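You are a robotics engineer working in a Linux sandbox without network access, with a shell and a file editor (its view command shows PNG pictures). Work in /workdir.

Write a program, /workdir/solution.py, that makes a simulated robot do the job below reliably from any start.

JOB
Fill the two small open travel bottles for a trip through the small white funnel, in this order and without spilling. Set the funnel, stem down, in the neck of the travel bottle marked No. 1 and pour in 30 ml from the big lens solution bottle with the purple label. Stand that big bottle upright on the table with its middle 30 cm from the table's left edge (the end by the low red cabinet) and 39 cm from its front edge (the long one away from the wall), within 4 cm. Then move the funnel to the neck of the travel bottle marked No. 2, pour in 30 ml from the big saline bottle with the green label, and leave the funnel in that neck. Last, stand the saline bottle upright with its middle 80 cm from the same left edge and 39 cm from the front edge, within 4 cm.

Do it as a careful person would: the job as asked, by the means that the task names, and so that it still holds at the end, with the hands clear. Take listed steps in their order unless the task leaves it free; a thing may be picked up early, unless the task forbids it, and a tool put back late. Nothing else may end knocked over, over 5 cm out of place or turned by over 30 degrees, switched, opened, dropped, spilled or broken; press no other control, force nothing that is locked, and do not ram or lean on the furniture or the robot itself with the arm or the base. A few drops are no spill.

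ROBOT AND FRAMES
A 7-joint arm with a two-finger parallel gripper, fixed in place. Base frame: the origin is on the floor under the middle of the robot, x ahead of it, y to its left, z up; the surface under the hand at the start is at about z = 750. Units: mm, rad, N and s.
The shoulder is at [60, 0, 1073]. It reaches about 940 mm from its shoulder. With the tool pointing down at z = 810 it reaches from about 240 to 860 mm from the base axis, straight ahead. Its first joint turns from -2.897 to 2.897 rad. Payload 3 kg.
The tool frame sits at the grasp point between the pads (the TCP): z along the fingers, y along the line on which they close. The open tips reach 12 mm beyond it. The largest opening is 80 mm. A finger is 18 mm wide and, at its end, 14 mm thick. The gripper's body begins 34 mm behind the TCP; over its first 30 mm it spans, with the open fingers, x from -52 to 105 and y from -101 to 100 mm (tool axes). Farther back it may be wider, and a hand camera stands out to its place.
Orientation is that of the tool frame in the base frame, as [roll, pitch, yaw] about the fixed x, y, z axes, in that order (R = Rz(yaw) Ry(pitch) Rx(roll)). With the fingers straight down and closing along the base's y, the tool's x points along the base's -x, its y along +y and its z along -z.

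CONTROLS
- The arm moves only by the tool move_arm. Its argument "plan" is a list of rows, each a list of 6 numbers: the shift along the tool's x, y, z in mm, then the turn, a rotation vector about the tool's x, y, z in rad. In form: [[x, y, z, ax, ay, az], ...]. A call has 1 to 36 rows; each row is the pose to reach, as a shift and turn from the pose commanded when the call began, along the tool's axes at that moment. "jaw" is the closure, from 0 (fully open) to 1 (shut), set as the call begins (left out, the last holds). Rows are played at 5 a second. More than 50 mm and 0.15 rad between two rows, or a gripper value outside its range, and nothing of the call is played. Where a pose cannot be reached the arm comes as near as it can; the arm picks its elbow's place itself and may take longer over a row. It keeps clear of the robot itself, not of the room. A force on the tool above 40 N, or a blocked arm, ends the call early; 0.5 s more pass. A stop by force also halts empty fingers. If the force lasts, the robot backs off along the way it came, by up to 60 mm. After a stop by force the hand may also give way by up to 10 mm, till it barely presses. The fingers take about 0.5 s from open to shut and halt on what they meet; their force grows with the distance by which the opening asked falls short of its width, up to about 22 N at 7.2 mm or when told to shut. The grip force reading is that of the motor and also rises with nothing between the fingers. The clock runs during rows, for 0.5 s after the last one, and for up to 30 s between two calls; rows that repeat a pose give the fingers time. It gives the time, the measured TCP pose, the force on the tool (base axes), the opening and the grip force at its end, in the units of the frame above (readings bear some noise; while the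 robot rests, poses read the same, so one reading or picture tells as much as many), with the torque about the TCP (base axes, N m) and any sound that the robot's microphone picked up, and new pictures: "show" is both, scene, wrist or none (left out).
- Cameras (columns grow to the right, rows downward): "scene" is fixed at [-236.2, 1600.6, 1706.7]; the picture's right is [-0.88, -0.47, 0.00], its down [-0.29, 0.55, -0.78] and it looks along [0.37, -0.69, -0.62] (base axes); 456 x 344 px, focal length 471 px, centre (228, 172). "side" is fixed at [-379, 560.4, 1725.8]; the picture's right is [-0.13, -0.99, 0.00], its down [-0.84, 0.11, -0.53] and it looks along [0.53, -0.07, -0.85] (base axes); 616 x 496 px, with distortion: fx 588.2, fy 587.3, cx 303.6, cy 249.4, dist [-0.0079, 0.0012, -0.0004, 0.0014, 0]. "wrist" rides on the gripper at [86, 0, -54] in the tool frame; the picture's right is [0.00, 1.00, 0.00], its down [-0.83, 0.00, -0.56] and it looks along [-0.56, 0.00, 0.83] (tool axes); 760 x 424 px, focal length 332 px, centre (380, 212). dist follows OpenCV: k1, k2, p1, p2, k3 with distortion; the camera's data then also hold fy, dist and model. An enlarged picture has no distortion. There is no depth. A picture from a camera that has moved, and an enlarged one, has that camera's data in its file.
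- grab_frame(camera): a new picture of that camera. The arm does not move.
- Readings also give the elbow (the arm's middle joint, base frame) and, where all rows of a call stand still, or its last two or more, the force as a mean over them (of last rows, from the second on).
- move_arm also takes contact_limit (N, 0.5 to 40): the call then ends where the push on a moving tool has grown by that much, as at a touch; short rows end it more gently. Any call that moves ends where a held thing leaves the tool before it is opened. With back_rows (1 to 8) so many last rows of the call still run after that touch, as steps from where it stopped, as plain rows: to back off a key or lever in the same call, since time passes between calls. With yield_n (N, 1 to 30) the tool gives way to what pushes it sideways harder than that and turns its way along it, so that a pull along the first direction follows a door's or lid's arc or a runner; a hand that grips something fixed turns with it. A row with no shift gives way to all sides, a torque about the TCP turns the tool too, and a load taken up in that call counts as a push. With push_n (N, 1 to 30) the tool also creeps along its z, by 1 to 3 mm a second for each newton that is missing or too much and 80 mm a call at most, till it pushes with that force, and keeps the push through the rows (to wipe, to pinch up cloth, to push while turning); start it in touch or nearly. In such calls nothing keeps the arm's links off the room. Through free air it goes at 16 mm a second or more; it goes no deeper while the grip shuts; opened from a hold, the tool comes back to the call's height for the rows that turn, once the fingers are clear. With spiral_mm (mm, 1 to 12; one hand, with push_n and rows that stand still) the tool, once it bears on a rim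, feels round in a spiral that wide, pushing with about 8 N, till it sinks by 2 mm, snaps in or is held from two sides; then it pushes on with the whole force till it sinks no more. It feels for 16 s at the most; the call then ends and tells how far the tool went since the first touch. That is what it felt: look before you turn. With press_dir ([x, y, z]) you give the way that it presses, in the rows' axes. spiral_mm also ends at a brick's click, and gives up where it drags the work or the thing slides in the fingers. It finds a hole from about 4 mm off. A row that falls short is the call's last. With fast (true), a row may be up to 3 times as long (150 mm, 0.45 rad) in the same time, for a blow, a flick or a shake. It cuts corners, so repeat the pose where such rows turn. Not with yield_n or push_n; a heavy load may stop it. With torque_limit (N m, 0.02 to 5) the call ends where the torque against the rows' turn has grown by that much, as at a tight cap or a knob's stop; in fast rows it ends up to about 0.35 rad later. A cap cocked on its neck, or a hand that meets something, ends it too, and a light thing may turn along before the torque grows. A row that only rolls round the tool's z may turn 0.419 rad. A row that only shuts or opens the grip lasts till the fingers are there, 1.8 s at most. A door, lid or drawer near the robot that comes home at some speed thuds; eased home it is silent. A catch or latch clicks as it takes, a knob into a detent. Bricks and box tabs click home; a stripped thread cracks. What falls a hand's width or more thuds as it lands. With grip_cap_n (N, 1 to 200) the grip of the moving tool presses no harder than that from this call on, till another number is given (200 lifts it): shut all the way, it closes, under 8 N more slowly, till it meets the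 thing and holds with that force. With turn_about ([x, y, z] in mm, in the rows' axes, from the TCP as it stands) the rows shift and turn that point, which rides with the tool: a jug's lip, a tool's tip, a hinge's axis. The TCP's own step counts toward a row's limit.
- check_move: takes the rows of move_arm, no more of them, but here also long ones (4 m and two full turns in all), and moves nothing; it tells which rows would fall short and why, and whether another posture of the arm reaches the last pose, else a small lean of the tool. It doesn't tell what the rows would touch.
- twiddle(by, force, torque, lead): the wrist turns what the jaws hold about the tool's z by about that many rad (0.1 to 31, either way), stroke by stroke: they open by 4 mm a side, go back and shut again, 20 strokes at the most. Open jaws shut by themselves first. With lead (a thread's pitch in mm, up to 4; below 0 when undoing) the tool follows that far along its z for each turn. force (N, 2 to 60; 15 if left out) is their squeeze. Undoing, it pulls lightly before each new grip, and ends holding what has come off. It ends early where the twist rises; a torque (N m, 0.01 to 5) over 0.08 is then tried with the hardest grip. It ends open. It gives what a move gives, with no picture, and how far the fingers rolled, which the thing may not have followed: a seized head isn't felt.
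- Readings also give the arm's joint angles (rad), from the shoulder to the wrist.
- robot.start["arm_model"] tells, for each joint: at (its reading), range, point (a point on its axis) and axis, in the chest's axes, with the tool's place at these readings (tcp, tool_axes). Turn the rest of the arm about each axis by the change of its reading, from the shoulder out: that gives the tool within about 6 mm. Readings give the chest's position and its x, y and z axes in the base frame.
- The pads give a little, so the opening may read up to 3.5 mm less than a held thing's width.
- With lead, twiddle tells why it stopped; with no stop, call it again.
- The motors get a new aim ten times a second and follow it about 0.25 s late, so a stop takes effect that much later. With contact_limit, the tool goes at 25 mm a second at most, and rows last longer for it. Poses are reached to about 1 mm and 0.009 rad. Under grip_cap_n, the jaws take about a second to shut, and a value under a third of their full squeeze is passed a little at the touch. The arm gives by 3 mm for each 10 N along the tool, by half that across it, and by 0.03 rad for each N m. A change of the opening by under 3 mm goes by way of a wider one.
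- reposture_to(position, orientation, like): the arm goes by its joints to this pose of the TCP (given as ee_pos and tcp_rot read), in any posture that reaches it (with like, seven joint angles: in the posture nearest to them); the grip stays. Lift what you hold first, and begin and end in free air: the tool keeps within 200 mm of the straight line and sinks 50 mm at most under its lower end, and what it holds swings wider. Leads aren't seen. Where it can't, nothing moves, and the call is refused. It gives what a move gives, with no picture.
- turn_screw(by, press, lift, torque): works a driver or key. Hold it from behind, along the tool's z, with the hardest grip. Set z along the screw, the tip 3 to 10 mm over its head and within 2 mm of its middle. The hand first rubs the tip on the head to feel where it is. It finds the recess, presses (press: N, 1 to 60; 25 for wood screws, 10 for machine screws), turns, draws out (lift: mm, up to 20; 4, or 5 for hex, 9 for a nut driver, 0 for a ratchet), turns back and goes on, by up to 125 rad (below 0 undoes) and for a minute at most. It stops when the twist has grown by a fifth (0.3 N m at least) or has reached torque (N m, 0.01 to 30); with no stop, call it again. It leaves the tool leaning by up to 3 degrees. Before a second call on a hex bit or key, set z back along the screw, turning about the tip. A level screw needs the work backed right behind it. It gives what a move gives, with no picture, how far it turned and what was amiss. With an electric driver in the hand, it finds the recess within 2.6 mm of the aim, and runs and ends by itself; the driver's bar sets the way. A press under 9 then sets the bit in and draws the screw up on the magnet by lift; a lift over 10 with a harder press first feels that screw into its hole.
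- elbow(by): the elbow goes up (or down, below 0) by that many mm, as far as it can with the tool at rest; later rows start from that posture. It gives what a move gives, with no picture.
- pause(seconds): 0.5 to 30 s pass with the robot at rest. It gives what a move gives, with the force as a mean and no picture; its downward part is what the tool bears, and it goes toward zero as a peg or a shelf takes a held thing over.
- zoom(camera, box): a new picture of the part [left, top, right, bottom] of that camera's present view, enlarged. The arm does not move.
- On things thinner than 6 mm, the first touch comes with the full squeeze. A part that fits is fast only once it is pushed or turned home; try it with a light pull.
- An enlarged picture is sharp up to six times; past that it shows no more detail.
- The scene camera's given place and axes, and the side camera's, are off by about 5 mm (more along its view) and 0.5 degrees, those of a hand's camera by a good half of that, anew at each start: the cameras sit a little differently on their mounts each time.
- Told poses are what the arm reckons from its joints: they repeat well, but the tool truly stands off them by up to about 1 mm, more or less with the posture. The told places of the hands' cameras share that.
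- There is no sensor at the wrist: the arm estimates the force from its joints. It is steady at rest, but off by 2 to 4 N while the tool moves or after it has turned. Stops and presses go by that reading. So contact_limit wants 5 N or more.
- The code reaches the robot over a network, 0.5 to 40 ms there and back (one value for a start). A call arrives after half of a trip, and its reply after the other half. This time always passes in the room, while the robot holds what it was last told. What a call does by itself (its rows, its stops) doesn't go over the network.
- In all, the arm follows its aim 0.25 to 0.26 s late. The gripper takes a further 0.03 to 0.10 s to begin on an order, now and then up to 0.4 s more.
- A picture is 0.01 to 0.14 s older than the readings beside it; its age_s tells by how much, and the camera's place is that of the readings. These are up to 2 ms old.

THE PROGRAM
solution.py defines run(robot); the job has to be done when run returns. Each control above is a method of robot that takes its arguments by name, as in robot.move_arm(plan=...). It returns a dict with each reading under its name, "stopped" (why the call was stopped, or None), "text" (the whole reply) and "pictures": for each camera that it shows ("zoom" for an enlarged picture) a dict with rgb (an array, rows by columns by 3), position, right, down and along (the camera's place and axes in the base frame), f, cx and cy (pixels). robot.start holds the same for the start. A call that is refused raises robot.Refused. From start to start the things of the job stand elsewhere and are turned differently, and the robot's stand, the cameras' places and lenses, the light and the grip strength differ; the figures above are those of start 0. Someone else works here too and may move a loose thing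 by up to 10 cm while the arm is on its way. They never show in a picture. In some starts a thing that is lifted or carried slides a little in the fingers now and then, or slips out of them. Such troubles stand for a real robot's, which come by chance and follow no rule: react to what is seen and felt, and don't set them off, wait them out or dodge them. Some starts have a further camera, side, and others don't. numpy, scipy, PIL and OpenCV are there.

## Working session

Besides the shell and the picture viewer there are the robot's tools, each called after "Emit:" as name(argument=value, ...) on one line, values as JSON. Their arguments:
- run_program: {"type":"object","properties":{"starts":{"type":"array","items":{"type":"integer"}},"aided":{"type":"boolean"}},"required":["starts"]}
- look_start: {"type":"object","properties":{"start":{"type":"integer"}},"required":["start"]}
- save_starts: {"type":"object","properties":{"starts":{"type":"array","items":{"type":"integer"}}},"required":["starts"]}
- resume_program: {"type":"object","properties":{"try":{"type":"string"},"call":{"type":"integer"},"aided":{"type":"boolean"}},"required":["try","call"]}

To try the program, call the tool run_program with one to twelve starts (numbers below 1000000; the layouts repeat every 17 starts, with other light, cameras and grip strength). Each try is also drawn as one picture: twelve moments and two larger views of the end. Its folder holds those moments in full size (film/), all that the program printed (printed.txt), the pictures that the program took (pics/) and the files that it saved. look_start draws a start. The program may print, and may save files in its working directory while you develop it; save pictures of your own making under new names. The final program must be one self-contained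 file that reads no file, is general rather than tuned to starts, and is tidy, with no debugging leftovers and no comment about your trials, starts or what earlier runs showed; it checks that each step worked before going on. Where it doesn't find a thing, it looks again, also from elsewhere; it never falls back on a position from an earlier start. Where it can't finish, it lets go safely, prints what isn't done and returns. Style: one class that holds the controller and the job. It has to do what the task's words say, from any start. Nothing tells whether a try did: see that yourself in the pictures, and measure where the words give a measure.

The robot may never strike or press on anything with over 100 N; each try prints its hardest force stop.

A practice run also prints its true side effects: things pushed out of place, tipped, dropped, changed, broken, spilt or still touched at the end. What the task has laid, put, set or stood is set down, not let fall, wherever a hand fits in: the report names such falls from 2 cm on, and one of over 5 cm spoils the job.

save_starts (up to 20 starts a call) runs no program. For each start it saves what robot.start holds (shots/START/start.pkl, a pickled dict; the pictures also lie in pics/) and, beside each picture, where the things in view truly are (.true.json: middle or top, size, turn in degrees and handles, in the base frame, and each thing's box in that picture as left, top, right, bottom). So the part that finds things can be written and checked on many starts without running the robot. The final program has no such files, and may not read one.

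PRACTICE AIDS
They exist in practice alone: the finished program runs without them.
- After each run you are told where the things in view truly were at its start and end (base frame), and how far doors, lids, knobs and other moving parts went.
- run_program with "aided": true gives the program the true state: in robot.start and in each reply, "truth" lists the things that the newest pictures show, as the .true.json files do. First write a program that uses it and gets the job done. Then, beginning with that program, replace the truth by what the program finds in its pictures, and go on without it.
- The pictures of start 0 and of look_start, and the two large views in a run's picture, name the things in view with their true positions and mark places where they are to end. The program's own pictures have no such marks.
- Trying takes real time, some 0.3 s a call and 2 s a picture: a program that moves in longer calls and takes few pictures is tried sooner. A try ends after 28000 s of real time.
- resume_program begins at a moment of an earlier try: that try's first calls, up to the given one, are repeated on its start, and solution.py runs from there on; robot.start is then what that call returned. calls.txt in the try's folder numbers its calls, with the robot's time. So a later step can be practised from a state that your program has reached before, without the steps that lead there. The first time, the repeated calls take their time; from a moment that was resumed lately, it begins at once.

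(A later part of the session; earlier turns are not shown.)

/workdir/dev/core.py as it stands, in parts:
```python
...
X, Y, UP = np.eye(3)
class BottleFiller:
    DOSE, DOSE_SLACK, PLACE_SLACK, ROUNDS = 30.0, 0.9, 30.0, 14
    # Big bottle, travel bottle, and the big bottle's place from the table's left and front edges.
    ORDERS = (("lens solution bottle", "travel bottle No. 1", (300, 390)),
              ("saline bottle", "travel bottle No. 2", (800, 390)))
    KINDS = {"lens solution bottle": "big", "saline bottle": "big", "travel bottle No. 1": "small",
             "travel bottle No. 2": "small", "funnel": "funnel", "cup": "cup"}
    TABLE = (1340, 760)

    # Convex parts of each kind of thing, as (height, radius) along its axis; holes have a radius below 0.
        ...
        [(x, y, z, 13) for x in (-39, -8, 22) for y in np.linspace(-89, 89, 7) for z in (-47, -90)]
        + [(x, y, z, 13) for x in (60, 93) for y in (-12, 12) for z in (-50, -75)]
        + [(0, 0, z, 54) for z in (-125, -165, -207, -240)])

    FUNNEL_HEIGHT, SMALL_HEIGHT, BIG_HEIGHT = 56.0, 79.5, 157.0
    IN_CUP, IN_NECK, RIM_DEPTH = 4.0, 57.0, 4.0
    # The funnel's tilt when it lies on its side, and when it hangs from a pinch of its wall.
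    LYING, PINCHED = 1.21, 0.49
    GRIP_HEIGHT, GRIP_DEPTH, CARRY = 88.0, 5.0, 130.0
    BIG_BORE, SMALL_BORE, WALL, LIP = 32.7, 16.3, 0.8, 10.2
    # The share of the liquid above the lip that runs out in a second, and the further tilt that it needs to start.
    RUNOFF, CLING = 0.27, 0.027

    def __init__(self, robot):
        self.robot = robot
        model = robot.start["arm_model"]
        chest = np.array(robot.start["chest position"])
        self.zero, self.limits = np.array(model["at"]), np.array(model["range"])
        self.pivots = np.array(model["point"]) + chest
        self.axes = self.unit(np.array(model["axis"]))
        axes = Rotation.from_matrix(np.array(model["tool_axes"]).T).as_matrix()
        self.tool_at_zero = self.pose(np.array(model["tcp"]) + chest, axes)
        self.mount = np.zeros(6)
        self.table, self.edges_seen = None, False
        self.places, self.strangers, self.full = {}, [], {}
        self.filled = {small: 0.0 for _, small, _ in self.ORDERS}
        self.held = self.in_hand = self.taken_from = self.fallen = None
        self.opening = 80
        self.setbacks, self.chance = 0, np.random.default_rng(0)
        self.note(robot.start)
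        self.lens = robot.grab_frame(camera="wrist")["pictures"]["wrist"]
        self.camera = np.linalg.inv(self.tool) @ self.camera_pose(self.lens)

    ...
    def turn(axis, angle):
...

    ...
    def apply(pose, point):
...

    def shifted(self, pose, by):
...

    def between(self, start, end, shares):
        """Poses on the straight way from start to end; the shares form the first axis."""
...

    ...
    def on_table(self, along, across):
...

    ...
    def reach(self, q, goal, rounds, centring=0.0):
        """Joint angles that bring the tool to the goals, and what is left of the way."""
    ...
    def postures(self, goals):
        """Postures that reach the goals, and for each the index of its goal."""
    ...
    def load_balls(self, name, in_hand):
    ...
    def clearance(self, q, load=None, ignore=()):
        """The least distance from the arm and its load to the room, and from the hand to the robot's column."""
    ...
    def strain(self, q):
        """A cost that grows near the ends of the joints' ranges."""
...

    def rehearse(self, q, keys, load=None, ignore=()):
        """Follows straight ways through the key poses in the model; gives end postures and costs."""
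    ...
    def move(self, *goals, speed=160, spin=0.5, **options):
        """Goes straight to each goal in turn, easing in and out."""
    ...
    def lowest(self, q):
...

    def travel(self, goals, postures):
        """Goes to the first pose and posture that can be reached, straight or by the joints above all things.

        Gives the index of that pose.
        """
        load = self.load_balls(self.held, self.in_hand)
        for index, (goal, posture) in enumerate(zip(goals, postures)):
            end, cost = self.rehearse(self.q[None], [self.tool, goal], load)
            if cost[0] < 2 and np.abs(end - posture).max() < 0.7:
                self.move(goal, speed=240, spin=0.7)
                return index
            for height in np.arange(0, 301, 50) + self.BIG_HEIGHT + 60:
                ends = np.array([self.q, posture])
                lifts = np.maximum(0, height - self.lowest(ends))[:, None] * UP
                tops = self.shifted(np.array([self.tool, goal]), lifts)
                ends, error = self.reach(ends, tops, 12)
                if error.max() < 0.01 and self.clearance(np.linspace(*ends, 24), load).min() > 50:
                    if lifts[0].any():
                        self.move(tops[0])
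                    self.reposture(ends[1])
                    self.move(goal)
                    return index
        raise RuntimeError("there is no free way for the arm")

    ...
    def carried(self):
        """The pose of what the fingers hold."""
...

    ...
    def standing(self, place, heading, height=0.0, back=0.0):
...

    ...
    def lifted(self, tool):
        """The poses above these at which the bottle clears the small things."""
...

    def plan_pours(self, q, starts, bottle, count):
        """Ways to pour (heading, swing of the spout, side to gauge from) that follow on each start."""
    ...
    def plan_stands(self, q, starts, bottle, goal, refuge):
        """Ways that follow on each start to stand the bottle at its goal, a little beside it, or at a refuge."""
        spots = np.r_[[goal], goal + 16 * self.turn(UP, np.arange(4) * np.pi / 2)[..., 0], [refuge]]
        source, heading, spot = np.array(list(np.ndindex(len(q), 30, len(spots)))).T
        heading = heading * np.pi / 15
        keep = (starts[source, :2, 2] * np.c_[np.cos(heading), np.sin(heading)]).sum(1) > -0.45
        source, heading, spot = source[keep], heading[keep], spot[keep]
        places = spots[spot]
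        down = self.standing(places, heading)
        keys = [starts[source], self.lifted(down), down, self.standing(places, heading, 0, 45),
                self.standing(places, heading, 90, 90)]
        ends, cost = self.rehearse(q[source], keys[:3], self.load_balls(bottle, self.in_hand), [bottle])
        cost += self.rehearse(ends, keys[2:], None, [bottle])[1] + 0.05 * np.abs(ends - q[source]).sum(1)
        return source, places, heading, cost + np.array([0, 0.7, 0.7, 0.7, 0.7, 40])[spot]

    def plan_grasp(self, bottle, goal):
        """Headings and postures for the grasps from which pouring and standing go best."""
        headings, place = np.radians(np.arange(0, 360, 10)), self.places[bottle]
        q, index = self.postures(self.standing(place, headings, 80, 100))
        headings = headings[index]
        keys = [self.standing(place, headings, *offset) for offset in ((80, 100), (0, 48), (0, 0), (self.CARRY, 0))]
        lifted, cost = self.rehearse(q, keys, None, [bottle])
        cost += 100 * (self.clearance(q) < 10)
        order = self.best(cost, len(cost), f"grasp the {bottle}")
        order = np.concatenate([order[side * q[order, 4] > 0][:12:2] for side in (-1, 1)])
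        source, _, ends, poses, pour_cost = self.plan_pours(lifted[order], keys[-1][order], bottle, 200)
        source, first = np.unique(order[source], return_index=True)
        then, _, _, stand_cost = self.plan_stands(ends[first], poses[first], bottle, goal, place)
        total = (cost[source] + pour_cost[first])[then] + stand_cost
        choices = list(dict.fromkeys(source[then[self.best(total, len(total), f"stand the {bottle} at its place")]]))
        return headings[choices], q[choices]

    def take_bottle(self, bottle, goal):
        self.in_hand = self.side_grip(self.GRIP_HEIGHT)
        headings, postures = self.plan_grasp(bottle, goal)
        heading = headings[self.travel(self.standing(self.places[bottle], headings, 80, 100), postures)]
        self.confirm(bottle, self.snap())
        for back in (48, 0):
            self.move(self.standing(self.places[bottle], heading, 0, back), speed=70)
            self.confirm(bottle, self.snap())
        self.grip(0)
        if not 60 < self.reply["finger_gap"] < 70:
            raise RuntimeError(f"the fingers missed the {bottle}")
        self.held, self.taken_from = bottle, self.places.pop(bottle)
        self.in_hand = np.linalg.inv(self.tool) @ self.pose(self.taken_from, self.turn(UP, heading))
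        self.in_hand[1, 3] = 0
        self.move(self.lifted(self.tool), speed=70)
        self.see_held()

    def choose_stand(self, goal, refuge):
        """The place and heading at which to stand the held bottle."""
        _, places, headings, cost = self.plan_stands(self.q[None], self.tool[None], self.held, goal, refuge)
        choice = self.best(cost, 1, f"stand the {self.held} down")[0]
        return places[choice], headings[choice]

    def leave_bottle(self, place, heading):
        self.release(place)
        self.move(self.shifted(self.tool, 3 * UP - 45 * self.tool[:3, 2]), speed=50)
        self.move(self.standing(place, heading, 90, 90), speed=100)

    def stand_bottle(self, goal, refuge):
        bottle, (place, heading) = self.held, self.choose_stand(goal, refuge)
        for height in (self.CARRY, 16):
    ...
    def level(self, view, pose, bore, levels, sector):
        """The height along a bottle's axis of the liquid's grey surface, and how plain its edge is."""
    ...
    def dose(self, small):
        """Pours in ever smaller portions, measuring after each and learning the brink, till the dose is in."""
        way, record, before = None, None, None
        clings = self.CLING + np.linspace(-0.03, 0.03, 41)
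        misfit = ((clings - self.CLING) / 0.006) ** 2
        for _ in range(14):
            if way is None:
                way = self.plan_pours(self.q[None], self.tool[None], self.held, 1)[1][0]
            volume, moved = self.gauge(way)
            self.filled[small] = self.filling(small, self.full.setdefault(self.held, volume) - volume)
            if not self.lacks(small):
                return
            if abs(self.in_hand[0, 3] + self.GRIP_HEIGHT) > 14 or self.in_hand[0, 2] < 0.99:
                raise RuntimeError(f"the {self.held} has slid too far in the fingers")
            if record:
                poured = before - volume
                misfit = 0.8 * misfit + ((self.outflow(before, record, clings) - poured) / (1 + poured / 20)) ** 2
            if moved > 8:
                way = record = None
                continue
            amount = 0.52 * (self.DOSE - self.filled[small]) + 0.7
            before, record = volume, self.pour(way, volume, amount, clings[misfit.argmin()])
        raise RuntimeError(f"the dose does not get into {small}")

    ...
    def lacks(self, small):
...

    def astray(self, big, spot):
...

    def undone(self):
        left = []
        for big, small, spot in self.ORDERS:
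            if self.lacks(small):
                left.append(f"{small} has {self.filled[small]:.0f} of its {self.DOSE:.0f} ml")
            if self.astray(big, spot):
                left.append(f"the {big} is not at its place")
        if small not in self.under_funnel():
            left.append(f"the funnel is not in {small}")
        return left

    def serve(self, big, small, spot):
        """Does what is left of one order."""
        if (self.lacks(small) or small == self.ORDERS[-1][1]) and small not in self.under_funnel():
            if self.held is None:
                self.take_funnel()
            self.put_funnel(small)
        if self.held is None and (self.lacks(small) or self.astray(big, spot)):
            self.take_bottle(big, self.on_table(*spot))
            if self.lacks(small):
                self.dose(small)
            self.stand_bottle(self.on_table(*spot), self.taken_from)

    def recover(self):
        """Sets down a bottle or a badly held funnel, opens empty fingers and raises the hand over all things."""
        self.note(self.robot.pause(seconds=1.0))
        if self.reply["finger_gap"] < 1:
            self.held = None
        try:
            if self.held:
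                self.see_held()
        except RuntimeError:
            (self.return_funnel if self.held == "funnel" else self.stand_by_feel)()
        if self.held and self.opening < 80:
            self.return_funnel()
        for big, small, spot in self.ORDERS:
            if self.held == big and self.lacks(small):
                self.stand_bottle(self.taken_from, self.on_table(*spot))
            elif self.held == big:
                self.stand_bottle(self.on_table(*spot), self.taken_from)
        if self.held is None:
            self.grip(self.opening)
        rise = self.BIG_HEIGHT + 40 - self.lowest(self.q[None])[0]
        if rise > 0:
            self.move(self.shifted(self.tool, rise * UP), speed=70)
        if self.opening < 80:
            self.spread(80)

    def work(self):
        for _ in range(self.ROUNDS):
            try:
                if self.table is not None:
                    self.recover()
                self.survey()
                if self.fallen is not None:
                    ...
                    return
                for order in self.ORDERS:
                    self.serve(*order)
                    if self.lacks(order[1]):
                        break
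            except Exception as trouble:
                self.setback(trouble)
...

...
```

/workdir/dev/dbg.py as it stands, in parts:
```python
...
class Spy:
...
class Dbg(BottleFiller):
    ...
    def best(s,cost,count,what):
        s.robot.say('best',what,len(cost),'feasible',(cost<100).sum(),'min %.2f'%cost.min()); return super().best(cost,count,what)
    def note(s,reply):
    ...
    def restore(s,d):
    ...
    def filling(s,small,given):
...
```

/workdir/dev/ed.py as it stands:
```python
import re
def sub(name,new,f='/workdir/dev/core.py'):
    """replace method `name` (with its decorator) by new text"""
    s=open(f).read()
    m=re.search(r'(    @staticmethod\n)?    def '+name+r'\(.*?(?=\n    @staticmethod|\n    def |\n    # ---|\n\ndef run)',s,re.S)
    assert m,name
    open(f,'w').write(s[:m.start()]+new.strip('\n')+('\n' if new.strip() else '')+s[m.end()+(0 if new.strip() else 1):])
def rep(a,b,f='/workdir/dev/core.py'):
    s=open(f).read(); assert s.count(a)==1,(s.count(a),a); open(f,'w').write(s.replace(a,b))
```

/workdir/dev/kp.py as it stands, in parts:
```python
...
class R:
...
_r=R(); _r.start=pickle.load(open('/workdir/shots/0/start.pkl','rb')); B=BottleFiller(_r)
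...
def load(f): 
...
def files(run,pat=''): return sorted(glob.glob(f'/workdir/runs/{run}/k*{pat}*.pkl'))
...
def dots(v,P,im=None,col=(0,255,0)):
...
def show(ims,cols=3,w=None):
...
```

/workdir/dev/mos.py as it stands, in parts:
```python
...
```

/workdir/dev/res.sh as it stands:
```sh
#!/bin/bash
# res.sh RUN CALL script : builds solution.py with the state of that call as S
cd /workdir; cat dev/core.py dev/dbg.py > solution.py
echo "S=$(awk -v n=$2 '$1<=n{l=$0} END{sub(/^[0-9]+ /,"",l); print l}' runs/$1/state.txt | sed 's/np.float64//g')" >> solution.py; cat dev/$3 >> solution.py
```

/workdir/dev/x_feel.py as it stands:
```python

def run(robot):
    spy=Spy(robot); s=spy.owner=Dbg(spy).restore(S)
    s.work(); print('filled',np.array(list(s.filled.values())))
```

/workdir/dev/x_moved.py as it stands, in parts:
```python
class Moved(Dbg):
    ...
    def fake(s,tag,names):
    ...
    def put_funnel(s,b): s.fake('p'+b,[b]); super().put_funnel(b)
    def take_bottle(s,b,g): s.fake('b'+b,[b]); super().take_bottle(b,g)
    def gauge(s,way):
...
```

```bash
cd /workdir; grep -A22 "^\[360 686s\] level" runs/035_start62/log.txt | grep -v "^    " | cut -c1-200; grep -h "^\[360.*fit funnel" runs/035_start62/log.txt | cut -c1-200; grep -m3 "best stand the saline bottle down" runs/035_start62/log.txt; dev/py <<'E'
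from kp import *
for run,n in(('035_start61',147),('035_start62',363)):
    S=eval([l for l in open(f'/workdir/runs/{run}/state.txt') if int(l.split()[0])<=n][-1].split(' ',1)[1].replace('np.float64',''))
    d=[x for x in (pickle.load(open(f,'rb')) for f in files(run,'fit_big')) if x['n']>=n][0]
    B.table=d['table']; B.places=d['places']; B.tool=d['tool']; B.in_hand=d['in_hand']; B.held=d['held']
    I=np.linalg.inv(B.table); print(run,{k:B.apply(I,p).round() for k,p in B.places.items()},'held',B.apply(I,B.carried()[:3,3]),'tool',B.tool[:3,3],B.tool[:3,2],'from',B.apply(I,np.array(S['taken_from'])))
    q,_=B.postures(B.tool[None]); print(q,B.clearance(q,B.load_balls(B.held,B.in_hand)),B.strain(q))
E
```

```text
[360 686s] level 103.94 q 0.64 -> 348.2
[360 686s] fit funnel 1 q 0.66 moved [3.2 0.8 0. ] tilt 0.0 | err [-2.1  1.  -1.3] 1
[360 686s] fit funnel 1 q 0.14 moved [0.1 2.1 0. ] tilt 0.0 | err [84.9 44.2 -1.3] 1
[360 686s] fit funnel 1 q 0.66 moved [0. 0. 0.] tilt 0.0 | err [-2.1  1.  -1.3] 1
[361 686s] fit small 1 q 0.56 moved [ 2.2 -0.5  0. ] tilt 0.0 | err [-0.4 -0.2 -0.3] 0
[361 686s] level -1.19 q 0.13 -> -1.8
[361 686s] FILL 1.3 given 1.3
[361 686s] SETBACK Traceback (most recent call last):
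  File "solution.py", line 1067, in plan_pours
  File "solution.py", line 1448, in best
ValueError: zero-size array to reduction operation minimum which has no identity

[363 688s] held big q 93 93 80 86 76 68 59 33 grip [-88.5  -0.    4.9] swing 0.5 d 0.0 tilt 10.0 | err [ 0.   0.9 -1. ] 9
[363 688s] best stand the saline bottle down 114 feasible 0 min 107.25
[363 688s] SETBACK Traceback (most recent call last):
  File "solution.py", line 1126, in choose_stand
[360 686s] fit funnel 1 q 0.66 moved [3.2 0.8 0. ] tilt 0.0 | err [-2.1  1.  -1.3] 1
[360 686s] fit funnel 1 q 0.14 moved [0.1 2.1 0. ] tilt 0.0 | err [84.9 44.2 -1.3] 1
[360 686s] fit funnel 1 q 0.66 moved [0. 0. 0.] tilt 0.0 | err [-2.1  1.  -1.3] 1
[318 603s] best stand the saline bottle down 114 feasible 58 min 0.07
[363 688s] best stand the saline bottle down 114 feasible 0 min 107.25
[365 690s] best stand the saline bottle down 114 feasible 0 min 107.25
035_start61 {'cup': array([550., 145.,   0.]), 'saline bottle': array([702., 209.,   0.]), 'travel bottle No. 1': array([363., 218.,   0.]), 'travel bottle No. 2': array([600., 252.,   0.]), 'funnel': array([363., 218.,  57.])} held [125.2  134.45 135.79] tool [-116.48  761.37  973.44] [ 0.95  0.26 -0.16] from [335.47 234.84   0.  ]
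[[ 2.18  1.36 -0.38  0.53 -0.99  1.67 -1.27]
 [ 2.05  1.36  0.08  0.49 -1.42  1.77 -1.26]
 [ 2.13  1.35 -0.19  0.51 -1.17  1.71 -1.26]
 [ 1.99  1.37  0.32  0.49 -1.65  1.82 -1.26]
 [ 2.27  1.39 -0.69  0.57 -0.69  1.6  -1.31]
 [ 2.2   1.36 -0.44  0.54 -0.93  1.66 -1.28]] [155.9  157.61 156.96 157.66 152.47 155.33] [0.23 0.28 0.25 0.3  0.24 0.23]
035_start62 {'cup': array([549., 144.,   0.]), 'travel bottle No. 1': array([398., 304.,   0.]), 'travel bottle No. 2': array([485., 282.,   0.]), 'lens solution bottle': array([289., 378.,   0.]), 'funnel': array([485., 282.,  57.])} held [769.48 501.21 136.03] tool [586.83 572.5  973.82] [-0.49  0.85 -0.17] from [771.8  255.92   0.  ]
[[ 0.47  0.94  0.17  1.22  1.34  1.36  1.01]
 [ 0.57  0.93  0.01  1.22  1.45  1.43  1.  ]
 [ 0.29  0.98  0.46  1.23  1.12  1.24  1.05]
 [ 0.72  0.94 -0.23  1.22  1.62  1.53  1.  ]
 [ 0.63  0.93 -0.08  1.22  1.51  1.47  1.  ]] [-39.01 -39.01 -39.01 -39.01 -39.01] [0. 0. 0. 0. 0.]
```

```bash
cd /workdir; for d in runs/022_* runs/024_*; do echo -n "$(grep -c SETBACK $d/log.txt) "; done; echo; dev/py <<'E'
from ed import *
rep('''    def travel(self, goals, postures):''','''    def withdraw(self):
        """Raises the hand and its load over all things, and draws it aside if the arm has more room there."""
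        rise = max(0, self.BIG_HEIGHT + 40 - self.lowest(self.q[None])[0])
        steps = np.r_[np.zeros((1, 3)), 100 * self.turn(UP, np.arange(12) * np.pi / 6)[..., 0]]
        goals = self.shifted(self.tool, rise * UP + steps)
        q, error = self.reach(np.tile(self.q, (len(goals), 1)), goals, 15)
        gap = self.clearance(q, self.load_balls(self.held, self.in_hand))
        cost = self.strain(q) + 200 * (error > 0.01) + np.maximum(0, 60 - gap) / 10
        choice = np.argmin(cost + steps.any(1) * self.chance.uniform(-0.1, 0.6, len(cost)))
        self.move(*goals[sorted({0, choice}) if error[0] < 0.01 else [choice]], speed=70)

    def travel(self, goals, postures):''')
rep('''        rise = self.BIG_HEIGHT + 40 - self.lowest(self.q[None])[0]
        if rise > 0:
            self.move(self.shifted(self.tool, rise * UP), speed=70)
        if self.opening''','''        self.withdraw()
        if self.opening''')
rep('''        _, places, headings, cost = self.plan_stands(self.q[None], self.tool[None], self.held, goal, refuge)
        choice = self.best(cost, 1, f"stand the {self.held} down")[0]
''','''        for attempt in range(3):
            if attempt:
                self.withdraw()
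            _, places, headings, cost = self.plan_stands(self.q[None], self.tool[None], self.held, goal, refuge)
            if cost.min() < self.REFUGE_COST:
                break
        choice = self.best(cost, 1, f"stand the {self.held} down")[0]
''')
rep("np.array([0, 0.7, 0.7, 0.7, 0.7, 40])[spot]","np.r_[0, [0.7] * 4, self.REFUGE_COST][spot]")
rep("DOSE, DOSE_SLACK, PLACE_SLACK, ROUNDS = 30.0, 0.9, 30.0, 14","DOSE, DOSE_SLACK, PLACE_SLACK, ROUNDS = 30.0, 0.9, 30.0, 18")
rep("    GRIP_HEIGHT, GRIP_DEPTH, CARRY = 88.0, 5.0, 130.0","    GRIP_HEIGHT, GRIP_DEPTH, CARRY, REFUGE_COST = 88.0, 5.0, 130.0, 40.0")
rep("self.filling(small, self.full.setdefault(self.held, volume) - volume)","self.filling(small, self.full.get(self.held, volume) - volume)")
rep('''            amount = 0.52 * (self.DOSE - self.filled[small]) + 0.7
''','''            self.full.setdefault(self.held, volume)
            amount = 0.52 * (self.DOSE - self.filled[small]) + 0.7
''')
rep("'min %.2f'%cost.min())","'min %.2f'%cost.min(initial=999))",'/workdir/dev/dbg.py')
E
cat > dev/x_stand.py <<'E'

class Upto(Dbg):
    def survey(s): raise KeyboardInterrupt
def run(robot):
    spy=Spy(robot); s=spy.owner=Upto(spy).restore(S); s.ROUNDS=4
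    try: s.work()
    except KeyboardInterrupt: print('recovered')
E
grep "SETBACK\|truth dosing\|truth small funnel\|FAKE" runs/035_start60/log.txt | head -20 | cut -c1-150
dev/res.sh 035_start61 145 x_stand.py
```

```text
3 2 0 0 0 0 1 1 1 0 0 0 0 0 0 0 0 0 0 0 
[20 35s] FAKE f0 ['funnel', 'cup'] [39.7 12.4  0. ]
[22 38s] SETBACK Traceback (most recent call last):
[46 85s] FAKE ptravel bottle No. 1 ['travel bottle No. 1'] [-28.8 -10.7   0. ]
[50 92s] SETBACK Traceback (most recent call last):
[60 114s] SETBACK Traceback (most recent call last):
[64 123s]   truth small funnel [251. 503. 765.] yaw 93.0 tilt 70
[64 123s]   truth dosing cup [265. 466. 771.] yaw -51.0 tilt 0
[94 192s]   truth small funnel [260. 467. 783.] yaw -2.0 tilt 8
[94 192s] SETBACK Traceback (most recent call last):
[146 270s]   truth small funnel [279. 694. 833.] yaw -175.0 tilt 0
[146 270s] FAKE blens solution bottle ['lens solution bottle'] [-48.4 -48.8   0. ]
[151 281s] SETBACK Traceback (most recent call last):
[188 361s] FAKE glens solution bottle ['travel bottle No. 1', 'funnel'] [53.7 40.7  0. ]
[256 520s] FAKE f1 ['travel bottle No. 1', 'funnel'] [-56.6 -52.7   0. ]
[258 524s] SETBACK Traceback (most recent call last):
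[287 574s] FAKE ptravel bottle No. 2 ['travel bottle No. 2'] [ 80.6 -53.6   0. ]
[291 584s] SETBACK Traceback (most recent call last):
[334 645s]   truth small funnel [416. 567. 833.] yaw 98.0 tilt 0
[334 645s] FAKE bsaline bottle ['saline bottle'] [22.6 56.3  0. ]
[339 658s] SETBACK Traceback (most recent call last):
```

Emit:
resume_program(try="035_start61", call=145, aided=true)

```text
start 61: the program ran to its end; ended at 335 s after 35 calls; force stops 0; side effects: solution is still touched; picture: runs/036_start61/film.png
truly, at the start (base frame, mm): small funnel middle [184.0, 467.0, 782.0], turned -45.0 degrees; travel bottle middle [189.0, 627.0, 790.0], turned 59.0 degrees; lens solution bottle middle [93.0, 687.0, 828.0], turned -45.0 degrees; table top [343.0, 739.0, 750.0], turned -45.0 degrees; travel bottle middle [295.0, 507.0, 790.0], turned 78.0 degrees; saline bottle middle [337.0, 404.0, 828.0], turned 99.0 degrees; dosing cup middle [184.0, 467.0, 771.0], turned -45.0 degrees
truly, at the end (base frame, mm): small funnel middle [189.0, 627.0, 833.0], turned 0.0 degrees; travel bottle middle [189.0, 627.0, 790.0], turned 60.0 degrees; lens solution bottle middle [-111.0, 323.0, 1033.0], turned -51.0 degrees; table top [343.0, 739.0, 750.0], turned -45.0 degrees; travel bottle middle [295.0, 507.0, 790.0], turned 78.0 degrees; saline bottle middle [337.0, 404.0, 828.0], turned 99.0 degrees; dosing cup middle [184.0, 467.0, 771.0], turned -45.0 degrees
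truly, parts that move: saline bottle flip lid turns from 0 (shut) to 150 (open) degrees: -0 at the start, -0 to -0 on the way, -0 at the end; lens solution bottle flip lid turns from 0 (shut) to 150 (open) degrees: -0 at the start, -0 to -0 on the way, -0 at the end
Setback: there is no free way to stand the lens solution bottle down
Setback: there is no free way to stand the lens solution bottle down
Setback: there is no free way to stand the lens solution bottle down
Setback: the arm fell short of a pose
Setback: the arm fell short of a pose
Setback: the arm fell short of a pose
Setback: the arm fell short of a pose
Not done: travel bottle No. 1 has 0 of its 30 ml; the lens solution bottle is not at its place; travel bottle No. 2 has 0 of its 30 ml; the saline bottle is not at its place; the funnel is not in travel bottle No. 2
```

```bash
cd /workdir; dev/res.sh 035_start62 361 x_stand.py
```

```text
(no output)
```

Emit:
resume_program(try="035_start62", call=361, aided=true)

```text
start 62: the program ran to its end; ended at 721 s after 20 calls; force stops 0; side effects: none; picture: runs/037_start62/film.png
truly, at the start (base frame, mm): small funnel middle [184.0, 467.0, 782.0], turned -45.0 degrees; travel bottle middle [190.0, 687.0, 790.0], turned -95.0 degrees; lens solution bottle middle [84.0, 800.0, 828.0], turned 139.0 degrees; table top [343.0, 739.0, 750.0], turned -45.0 degrees; travel bottle middle [238.0, 610.0, 790.0], turned 97.0 degrees; saline bottle middle [419.0, 388.0, 828.0], turned -161.0 degrees; dosing cup middle [184.0, 467.0, 771.0], turned -45.0 degrees
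truly, at the end (base frame, mm): small funnel middle [238.0, 609.0, 836.0], turned -95.0 degrees; travel bottle middle [190.0, 687.0, 790.0], turned -95.0 degrees; lens solution bottle middle [165.0, 817.0, 828.0], turned 126.0 degrees; table top [343.0, 739.0, 750.0], turned -45.0 degrees; travel bottle middle [238.0, 610.0, 790.0], turned 97.0 degrees; saline bottle middle [421.0, 390.0, 828.0], turned 166.0 degrees; microfibre cloth middle [697.0, 283.0, 753.0], its own corners [[576.0, 279.0, 753.0], [698.0, 166.0, 753.0], [813.0, 287.0, 753.0], [690.0, 400.0, 753.0]], 100% lying open; lens case cap middle [796.0, 478.0, 783.0], turned -45.0 degrees; waste beaker middle [892.0, 432.0, 797.0], turned -45.0 degrees; kitchen scale middle [888.0, 174.0, 759.0], turned -45.0 degrees
truly, parts that move: saline bottle flip lid turns from 0 (shut) to 150 (open) degrees: -0 at the start, -0 to -0 on the way, -0 at the end; lens solution bottle flip lid turns from 0 (shut) to 150 (open) degrees: -0 at the start, -0 to -0 on the way, -0 at the end
recovered
```

```bash
cd /workdir; grep "best\|held" runs/036_start61/log.txt | cut -c1-150 | head -12
cat > dev/x_dump.py <<'E'

def run(robot):
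    spy=Spy(robot); s=spy.owner=Dbg(spy).restore(S)
    pickle.dump(dict(S=S,start={k:v for k,v in robot.start.items() if k!='pictures'},q=s.q,tool=s.tool),open('dump.pkl','wb')); print(s.q.round(2).tolist(),s.limits.round(2).tolist())
E
dev/res.sh 035_start61 145 x_dump.py
```

```text
[3 285s] held big q 79 79 79 79 73 59 34 55 grip [-88.6   0.4   3.6] swing 0.4 d 2.5 tilt 9.4 | err [-1.2 -0.5  1.9] 9
[7 295s] best stand the lens solution bottle down 120 feasible 0 min 109.51
    choice = self.best(cost, 1, f"stand the {self.held} down")[0]
  File "solution.py", line 1463, in best
    s.robot.say('best',what,len(cost),'feasible',(cost<100).sum(),'min %.2f'%cost.min(initial=999)); return super().best(cost,count,what)
  File "solution.py", line 248, in best
[9 297s] held big q 78 78 78 77 69 73 36 52 grip [-88.8  -0.1   3.5] swing 0.5 d 0.6 tilt 9.5 | err [-1.5 -1.4  1.6] 9
[12 303s] best stand the lens solution bottle down 120 feasible 0 min 109.54
    choice = self.best(cost, 1, f"stand the {self.held} down")[0]
  File "solution.py", line 1463, in best
    s.robot.say('best',what,len(cost),'feasible',(cost<100).sum(),'min %.2f'%cost.min(initial=999)); return super().best(cost,count,what)
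  File "solution.py", line 248, in best
```

Emit:
resume_program(try="035_start61", call=145, aided=true)

```text
start 61: the program ran to its end; ended at 283 s after 1 calls; force stops 0; side effects: solution is still touched; picture: runs/038_start61/film.png
truly, at the start (base frame, mm): small funnel middle [184.0, 467.0, 782.0], turned -45.0 degrees; travel bottle middle [189.0, 627.0, 790.0], turned 59.0 degrees; lens solution bottle middle [93.0, 687.0, 828.0], turned -45.0 degrees; table top [343.0, 739.0, 750.0], turned -45.0 degrees; travel bottle middle [295.0, 507.0, 790.0], turned 78.0 degrees; saline bottle middle [337.0, 404.0, 828.0], turned 99.0 degrees; dosing cup middle [184.0, 467.0, 771.0], turned -45.0 degrees
truly, at the end (base frame, mm): small funnel middle [189.0, 627.0, 833.0], turned 0.0 degrees; travel bottle middle [189.0, 627.0, 790.0], turned 60.0 degrees; lens solution bottle middle [-112.0, 763.0, 962.0], turned -50.0 degrees; table top [343.0, 739.0, 750.0], turned -45.0 degrees; travel bottle middle [295.0, 507.0, 790.0], turned 78.0 degrees; saline bottle middle [337.0, 404.0, 828.0], turned 99.0 degrees
[2.12, 1.31, -0.14, 0.58, -1.22, 1.7, -1.23] [[-2.86, 2.86], [-1.73, 1.73], [-2.86, 2.86], [0.1, 3.04], [-2.86, 2.86], [-0.58, 3.12], [-3.65, 2.08]]
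```

```bash
cd /workdir; cat > dev/dump.py <<'E'
from kp import *
import kp
def undump(f):
    d=pickle.load(open(f,'rb')); r=kp.R(); r.start=dict(d['start'],pictures=kp._r.start['pictures']); b=BottleFiller(r)
    for k,v in d['S'].items(): setattr(b,k,np.array(v) if isinstance(v,list) else {a:np.array(c) for a,c in v.items()} if isinstance(v,dict) else v)
    b.q,b.tool=d['q'],d['tool']; return b
E
dev/py <<'E'
from dump import *
B=undump('/workdir/runs/038_start61/dump.pkl'); load=B.load_balls(B.held,B.in_hand)
print(B.taken_from,B.on_table(300,390))
for place in (B.taken_from,B.on_table(300,390)):
  for h in np.radians((-45,-20,0,15,40,60,80,100,120)):
    end=B.lifted(B.standing(place,h)); q=B.q[None]; out=[]
    for g in list(B.between(B.tool,end,np.arange(1,9)/8))+[B.standing(place,h,60),B.standing(place,h)]:
        q,e=B.reach(q,g,4); out.append('%3.0f/%2.0f/%3.0f'%(B.clearance(q,load,[B.held])[0],e[0]*100,B.strain(q)[0]))
    print(round(np.degrees(h)),' '.join(out),q[0])
E
grep "best grasp\|best pour\|best stand the lens solution bottle at\|grip 0 6" runs/035_start61/log.txt | tail -7 | cut -c1-140; dev/py <<'E'
from kp import *
d=pickle.load(open(files('035_start61','fit_big')[-30],'rb'))
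for f in files('035_start61','fit_big'):
    d=pickle.load(open(f,'rb'))
    if 120<d['n']<150: print(d['n'],d['tool'][:3,3],'heading %.0f'%np.degrees(np.arctan2(d['tool'][1,2],d['tool'][0,2])))
E
```

```text
[ 94.03 681.23 750.67] [178.58 816.08 750.67]
-45 158/ 2/  0 127/ 6/  0  96/ 9/  0  68/12/  0  43/14/  0  22/17/  0   3/19/  0  -7/22/  0  -2/26/  0 -14/30/  0 [ 2.04  1.52 -0.63  0.6  -0.39  2.26 -1.03]
-20 159/ 0/  0 136/ 0/  0 108/ 0/  0  81/ 0/  0  55/ 0/  0  31/ 0/  0  17/ 0/  0  16/ 0/  0 -28/ 0/  0 -34/ 5/  0 [ 1.93  1.49 -0.23  0.64 -0.99  2.02 -0.98]
0 164/ 0/  0 135/ 0/  0 108/ 0/  0  80/ 0/  0  54/ 0/  0  30/ 0/  0  17/ 0/  0  16/ 0/  0 -28/ 0/  0 -28/ 0/  0 [ 1.98  1.16 -0.2   1.25 -1.21  1.65 -0.77]
15 163/ 0/  0 135/ 0/  0 107/ 0/  0  80/ 0/  0  53/ 0/  0  30/ 0/  0  17/ 0/  0  16/ 0/  0 -28/ 0/  0 -28/ 0/  0 [ 2.02  1.01 -0.24  1.55 -1.41  1.44 -0.63]
40 163/ 0/  0 135/ 0/  0 107/ 0/  0  80/ 0/  0  55/ 0/  0  31/ 0/  0  17/ 0/  0  16/ 0/  0 -28/ 0/  0 -28/ 0/  0 [ 2.05  0.85 -0.31  1.86 -1.88  1.19 -0.35]
60 163/ 0/  0 135/ 0/  0 107/ 0/  0  81/ 0/  0  53/ 0/  0  30/ 0/  0  17/ 0/  0  16/ 0/  0 -28/ 0/  0 -28/ 0/  0 [ 2.03  0.79 -0.36  2.01 -2.35  1.12 -0.09]
80 163/ 0/  0 135/ 0/  0 108/ 0/  0  79/ 0/  0  52/ 0/  0  30/ 0/  0  17/ 0/  0  16/ 5/101 -28/ 2/101 -28/ 0/101 [ 1.99  0.76 -0.4   2.09 -2.84  1.17  0.16]
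100 163/ 0/  0 134/ 0/  0  97/ 0/  0  68/ 0/  0  53/ 0/  0  31/ 0/  1  16/21/101  29/46/101  -5/36/101 -22/18/101 [ 2.37  1.05 -0.85  2.12 -2.86  1.34  0.69]
120 163/ 0/  0 126/ 0/  0  87/ 0/  0  60/ 0/  0  54/ 0/  1  19/26/101  28/55/101  68/78/101  22/44/101 -25/12/102 [ 2.52  1.56 -1.12  2.07 -2.86  1.68  1.16]
-45 151/ 7/  0 117/12/  0  88/18/  0  60/24/  0  34/30/  0   8/37/  0 -11/43/  0 -21/50/  0 -34/55/  0 -34/59/  0 [ 1.98  1.51 -0.66  0.58 -0.45  2.08 -1.2 ]
-20 153/ 1/  0 127/ 5/  0  98/10/  0  74/13/  0  54/17/  0  40/21/  0  29/25/  0  28/30/  0  -4/33/  1 -13/34/  1 [ 1.98  1.62 -1.01  0.51 -0.31  1.76 -1.29]
0 158/ 0/  0 137/ 0/  0 116/ 0/  0 102/ 0/  0  84/ 0/  0  69/ 1/  0  62/ 6/  0  59/ 7/  0   6/11/  0  -4/15/  0 [ 1.88  1.51 -0.52  0.64 -0.95  1.5  -1.1 ]
15 162/ 0/  0 137/ 0/  0 117/ 0/  0  94/ 0/  0  74/ 0/  0  63/ 0/  0  62/ 0/  0  60/ 0/  0  16/ 0/  0  12/ 0/  0 [ 1.77  1.49 -0.28  0.67 -1.39  1.34 -1.01]
40 163/ 0/  0 137/ 0/  0 107/ 0/  0  78/ 0/  0  62/ 0/  0  58/ 0/  0  56/ 0/  0  62/ 0/  0   7/ 0/  0 -31/ 0/  0 [ 1.83  1.16 -0.37  1.27 -1.86  0.95 -0.55]
60 162/ 0/  0 133/ 0/  0  96/ 0/  0  69/ 0/  0  59/ 0/  0  57/ 0/  0  60/ 0/  0  51/ 0/  0 -19/ 0/  0 -54/ 0/  0 [ 1.81  1.08 -0.4   1.4  -2.39  0.82 -0.16]
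80 163/ 0/  0 125/ 0/  0  86/ 0/  0  63/ 0/  0  59/ 0/  0  59/ 0/  0  54/ 0/  1  50/12/101 -15/ 8/101 -32/ 4/101 [ 1.85  1.09 -0.51  1.46 -2.86  0.85  0.3 ]
100 163/ 0/  0 118/ 0/  0  79/ 0/  0  62/ 0/  0  58/ 0/  0  57/ 1/101  47/27/101  54/44/101  -5/24/101 -31/ 9/101 [ 2.17  1.51 -1.08  1.49 -2.86  1.09  1.01]
120 162/ 0/  0 110/ 0/  0  73/ 0/  0  60/ 0/  0  60/ 0/101  49/32/101  45/53/101  43/52/101  26/17/102  15/18/102 [ 2.1   1.73 -1.32  1.4  -2.86  1.45  1.28]
[123 223s] best grasp the lens solution bottle 88 feasible 30 min 0.41
[123 223s] best pour from the lens solution bottle 306 feasible 306 min 0.04
[123 223s] best pour from the lens solution bottle 306 feasible 276 min 0.09
[123 223s] best stand the lens solution bottle at its place 684 feasible 118 min 1.44
[130 237s] grip 0 66.2 38.0 at [ 89.8 680.7 839.4] [-1.6, -3.2, -2.6]
[132 241s] best pour from the lens solution bottle 51 feasible 51 min 0.04
[132 241s] best pour from the lens solution bottle 51 feasible 45 min 0.14Traceback (most recent call last):
  File "/tmp/s_kUlp.py", line 2, in <module>
    d=pickle.load(open(files('035_start61','fit_big')[-30],'rb'))
                       ~~~~~~~~~~~~~~~~~~~~~~~~~~~~~~^^^^^
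IndexError: list index out of range
```

```bash
cd /workdir; dev/py <<'E'
from ed import *
rep('''        choice = np.argmin(cost + steps.any(1) * self.chance.uniform(-0.1, 0.6, len(cost)))
''','''        choice = np.argmin(cost + steps.any(1))
''')
sub('plan_stands','''
    def plan_stands(self, q, starts, bottle, goal, refuges):
        """Ways that follow on each start to stand the bottle at its goal, a little beside it, or at a refuge."""
        spots = np.r_[[goal], goal + 16 * self.turn(UP, np.arange(4) * np.pi / 2)[..., 0], refuges]
        detours = np.r_[0, [0.7] * 4, self.REFUGE_COST + np.linalg.norm(refuges - refuges[0], axis=1) / 30]
        source, heading, spot = np.array(list(np.ndindex(len(q), 30, len(spots)))).T
        heading = heading * np.pi / 15
        keep = (starts[source, :2, 2] * np.c_[np.cos(heading), np.sin(heading)]).sum(1) > -0.45
        source, heading, spot = source[keep], heading[keep], spot[keep]
        places = spots[spot]
        down = self.standing(places, heading)
        keys = [starts[source], self.lifted(down), down, self.standing(places, heading, 0, 45),
                self.standing(places, heading, 90, 90)]
        ends, cost = self.rehearse(q[source], keys[:3], self.load_balls(bottle, self.in_hand), [bottle])
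        cost += self.rehearse(ends, keys[2:], None, [bottle])[1] + 0.05 * np.abs(ends - q[source]).sum(1)
        return source, places, heading, cost + detours[spot]
''')
sub('plan_grasp','''
    def plan_grasp(self, bottle, goal, to_pour):
        """Headings and postures for the grasps from which pouring and standing go best."""
        headings, place = np.radians(np.arange(0, 360, 10)), self.places[bottle]
        q, index = self.postures(self.standing(place, headings, 80, 100))
        headings = headings[index]
        keys = [self.standing(place, headings, *offset) for offset in ((80, 100), (0, 48), (0, 0), (self.CARRY, 0))]
        ends, cost = self.rehearse(q, keys, None, [bottle])
        cost += 100 * (self.clearance(q) < 10)
        order = self.best(cost, len(cost), f"grasp the {bottle}")
        order = np.concatenate([order[side * q[order, 4] > 0][:12:2] for side in (-1, 1)])
        ends, poses, cost = ends[order], keys[-1][order], cost[order]
        if to_pour:
            source, _, ends, poses, pour_cost = self.plan_pours(ends, poses, bottle, 200)
            source, first = np.unique(source, return_index=True)
            order, ends, poses, cost = order[source], ends[first], poses[first], cost[source] + pour_cost[first]
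        source, _, _, stand_cost = self.plan_stands(ends, poses, bottle, goal, place[None])
        ranks = self.best(cost[source] + stand_cost, len(source), f"stand the {bottle} at its place")
        choices = list(dict.fromkeys(order[source[ranks]]))
        return headings[choices], q[choices]
''')
rep("def take_bottle(self, bottle, goal):","def take_bottle(self, bottle, goal, to_pour):")
rep("self.plan_grasp(bottle, goal)\n","self.plan_grasp(bottle, goal, to_pour)\n")
rep("self.take_bottle(big, self.on_table(*spot))","self.take_bottle(big, self.on_table(*spot), self.lacks(small))")
sub('choose_stand','''
    def choose_stand(self, goal, refuge):
        """The place and heading at which to stand the held bottle: the goal, else the refuge, else any free spot."""
        spare = self.on_table(*np.array(list(product(range(200, 901, 140), (110, 250, 430)))).T)
        for refuges in (refuge[None], np.r_[[refuge], spare]):
            if len(refuges) > 1:
                self.withdraw()
            _, places, headings, cost = self.plan_stands(self.q[None], self.tool[None], self.held, goal, refuges)
            if cost.min() < self.REFUGE_COST:
                break
        choice = self.best(cost, 1, f"stand the {self.held} down")[0]
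        return places[choice], headings[choice]
''')
rep('''                for order in self.ORDERS:
                    self.serve(*order)
                    if self.lacks(order[1]):
                        break
''','''                for big, small, spot in self.ORDERS:
                    self.serve(big, small, spot)
                    if self.lacks(small) or self.astray(big, spot):
                        break
''')
rep("def take_bottle(s,b,g): s.fake('b'+b,[b]); super().take_bottle(b,g)","def take_bottle(s,b,*g): s.fake('b'+b,[b]); super().take_bottle(b,*g)",'/workdir/dev/x_moved.py')
E
dev/res.sh 035_start61 145 x_feel.py
```

```text
(no output)
```

Emit:
resume_program(try="035_start61", call=145, aided=true)

```text
start 61: the program ran to its end; ended at 710 s after 227 calls; force stops 0; side effects: none; picture: runs/039_start61/film.png
truly, at the start (base frame, mm): small funnel middle [184.0, 467.0, 782.0], turned -45.0 degrees; travel bottle middle [189.0, 627.0, 790.0], turned 59.0 degrees; lens solution bottle middle [93.0, 687.0, 828.0], turned -45.0 degrees; table top [343.0, 739.0, 750.0], turned -45.0 degrees; travel bottle middle [295.0, 507.0, 790.0], turned 78.0 degrees; saline bottle middle [337.0, 404.0, 828.0], turned 99.0 degrees; dosing cup middle [184.0, 467.0, 771.0], turned -45.0 degrees
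truly, at the end (base frame, mm): small funnel middle [295.0, 507.0, 833.0], turned 18.0 degrees; travel bottle middle [189.0, 627.0, 790.0], turned 60.0 degrees; lens solution bottle middle [180.0, 816.0, 828.0], turned -43.0 degrees; table top [343.0, 739.0, 750.0], turned -45.0 degrees; travel bottle middle [295.0, 507.0, 790.0], turned 79.0 degrees; saline bottle middle [532.0, 463.0, 828.0], turned 43.0 degrees; dosing cup middle [184.0, 467.0, 771.0], turned -45.0 degrees; travel bottle cap middle [539.0, 694.0, 761.0], turned -45.0 degrees; travel bottle cap middle [595.0, 638.0, 761.0], turned -45.0 degrees; lens solution bottle flip lid middle [439.0, 794.0, 771.0], turned to -0.0 degrees (shut 0.0, open 150.0); lens solution bottle cap middle [440.0, 793.0, 759.0], turned -45.0 degrees; saline bottle flip lid middle [384.0, 850.0, 771.0], turned to -0.0 degrees (shut 0.0, open 150.0); saline bottle cap middle [383.0, 850.0, 759.0], turned -45.0 degrees
truly, parts that move: saline bottle flip lid turns from 0 (shut) to 150 (open) degrees: -0 at the start, -0 to -0 on the way, -0 at the end; lens solution bottle flip lid turns from 0 (shut) to 150 (open) degrees: -0 at the start, -0 to -0 on the way, -0 at the end
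Setback: the saline bottle has slid too far in the fingers
filled [36.8 29.5]
```

```bash
cd /workdir; grep -E "level|FILL|pour \[|rec |SETBACK|grip 0 6|best stand" runs/039_start61/log.txt | cut -c1-150
```

```text
[4 288s] best stand the lens solution bottle down 480 feasible 35 min 46.84
[11 300s] grip 0 67.0 5.9 at [  5.4 785.9 839.9] [0.2, -0.5, 0.4]
[33 337s] best stand the lens solution bottle at its place 684 feasible 115 min 1.44
[40 352s] grip 0 65.5 38.2 at [  5.8 786.6 838.4] [0.4, -0.9, -0.7]
[45 361s] level 75.52 q 0.79 -> 252.7
[46 361s] level 42.07 q 0.07 -> 34.3
[46 361s] FILL 36.8 given 36.8
[46 361s] best stand the lens solution bottle down 120 feasible 20 min 1.26
[53 375s] grip 0 65.5 4.8 at [173.8 812.9 838.4] [1.2, -0.4, 0.2]
[95 430s] best stand the saline bottle at its place 912 feasible 315 min 1.38
[102 447s] grip 0 66.6 38.4 at [342.4 402.7 837.8] [2.3, -0.3, 4.1]
[107 457s] level 104.04 q 0.56 -> 348.5
[108 457s] level -1.89 q 0.13 -> -2.4
[108 457s] FILL 0.0 given 0.0
[108 457s] SETBACK Traceback (most recent call last):
[110 459s] best stand the saline bottle down 114 feasible 58 min 0.07
[117 472s] grip 0 66.6 4.5 at [341.  401.1 853.7] [-0.9, -0.9, -3.5]
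[136 507s] best stand the saline bottle at its place 912 feasible 308 min 1.39
[145 526s] grip 0 66.6 37.8 at [343.  404.1 838. ] [-0.6, -1.1, -1.2]
[150 536s] level 103.83 q 0.59 -> 347.8
[151 536s] level 0.84 q 0.16 -> -0.1
[151 536s] FILL 0.0 given 0.0
[151 536s] pour [120.  60.] -1.0 vol 347.8 amount 16.3 offset 1.55
[159 565s]   rec 2.1:72.0 3.1:76.3 3.4:76.3 8.4:76.3 9.0:72.1 model 16.0
[162 571s] level 97.52 q 0.78 -> 326.6
[163 571s] level 25.65 q 0.48 -> 20.6
[163 571s] FILL 20.9 given 21.2
[163 571s] pour [120.  60.] -1.0 vol 326.6 amount 5.4 offset 1.12
[171 596s]   rec 2.1:74.2 3.1:77.7 3.4:77.7 3.9:77.7 4.5:73.2 model 5.4
[174 602s] level 96.78 q 0.79 -> 324.1
[175 602s] level 29.48 q 0.41 -> 23.8
[175 602s] FILL 23.7 given 23.7
[175 602s] pour [120.  60.] -1.0 vol 324.1 amount 4.0 offset 1.38
[183 626s]   rec 2.1:74.6 3.1:78.2 3.4:78.2 3.6:78.2 4.2:73.7 model 4.2
[186 632s] level 95.41 q 0.79 -> 319.5
[187 632s] level 34.05 q 0.56 -> 27.6
[187 632s] FILL 27.9 given 28.3
[187 632s] pour [120.  60.] -1.0 vol 319.5 amount 1.8 offset 1.38
[195 657s]   rec 2.1:75.1 3.1:77.7 3.4:77.7 3.6:77.7 4.2:73.1 model 1.7
[198 662s] level 95.10 q 0.74 -> 318.5
[199 662s] level 36.57 q 0.43 -> 29.7
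[199 662s] FILL 29.5 given 29.3
[199 662s] best stand the saline bottle down 114 feasible 49 min 0.10
[206 673s] grip 0 65.2 4.2 at [537.  455.7 844.9] [-1.7, 0.1, -0.5]
```

```bash
cd /workdir; dev/py <<'E'
from kp import *
ims=[]
for f in files('039_start61','level')[:2]:
    d=load(f); v=d['view']; P=d['pose']; a=np.linspace(0,6.28,40)
    ring=P[:3,3]+d['r'][0]*P[:3,2]+d['bore']*np.c_[np.cos(a),np.sin(a),0*a]
    ims.append(dots(v,ring))
for f in files('035_start61','fit_big'):
    d=pickle.load(open(f,'rb'))
    if d['n'] in(135,139,147):
        d=load(f); 
        if d['n']!=139: print(d['n'],B.level(d['view'],d['after'],32.7,np.arange(55,115,.05),1.0))
        ims.append(d['view']['rgb'])
show(ims,2,640)
E
sed -n 136,146p runs/035_start61/calls.txt | tr '\n' ';'; grep -h -A3 "pour \[.*amount 16" runs/035_start{58,59,60,62,63}/log.txt runs/024_*/log.txt | grep "pour \[" | wc -l
for d in runs/024_* runs/035_*; do awk '/FILL/{if(p){printf "%s(%s) ",$6,w; p=0}} /pour \[.*amount 16/{p=1; w=$5$6$7}' $d/log.txt; done
```

```text
135 (np.float64(86.47172495458305), np.float32(0.82872915))
147 (np.float64(79.97014410876164), np.float32(0.87404567))
136 247.2 s zoom;137 252.1 s move_arm;138 259.5 s move_arm;139 259.5 s grab_frame;140 261.9 s move_arm;141 263.4 s move_arm;142 269.3 s move_arm;143 271.9 s move_arm;144 278.2 s move_arm;145 283.1 s move_arm;146 284.6 s pause;29
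15.9(15.-60.]1.0) 24.1(60.]-1.0vol) 17.3(30.-60.]1.0) 17.9(60.]-1.0vol) 19.0(15.-60.]1.0) 20.9(60.]-1.0vol) 13.4(30.-60.]1.0) 18.6(60.]-1.0vol) 12.5(-60.]1.0vol) 19.9(60.]-1.0vol) 17.1(-60.]1.0vol) 14.8(45.]-1.0vol) 11.4(-60.]1.0vol) 18.7(60.]-1.0vol) 15.2(-60.]1.0vol) 17.9(60.]-1.0vol) 16.1(-60.]1.0vol) 18.3(60.]-1.0vol) 13.6(30.-60.]1.0) 18.2(60.]-1.0vol) 15.8(0.-60.]1.0) 17.9(45.]-1.0vol) 12.2(15.-60.]1.0) 17.9(60.]-1.0vol) 16.8(45.]1.0vol) 14.7(60.]-1.0vol) 17.1(30.-60.]1.0) 10.6(-60.]1.0vol) 16.7(60.]-1.0vol) 
```

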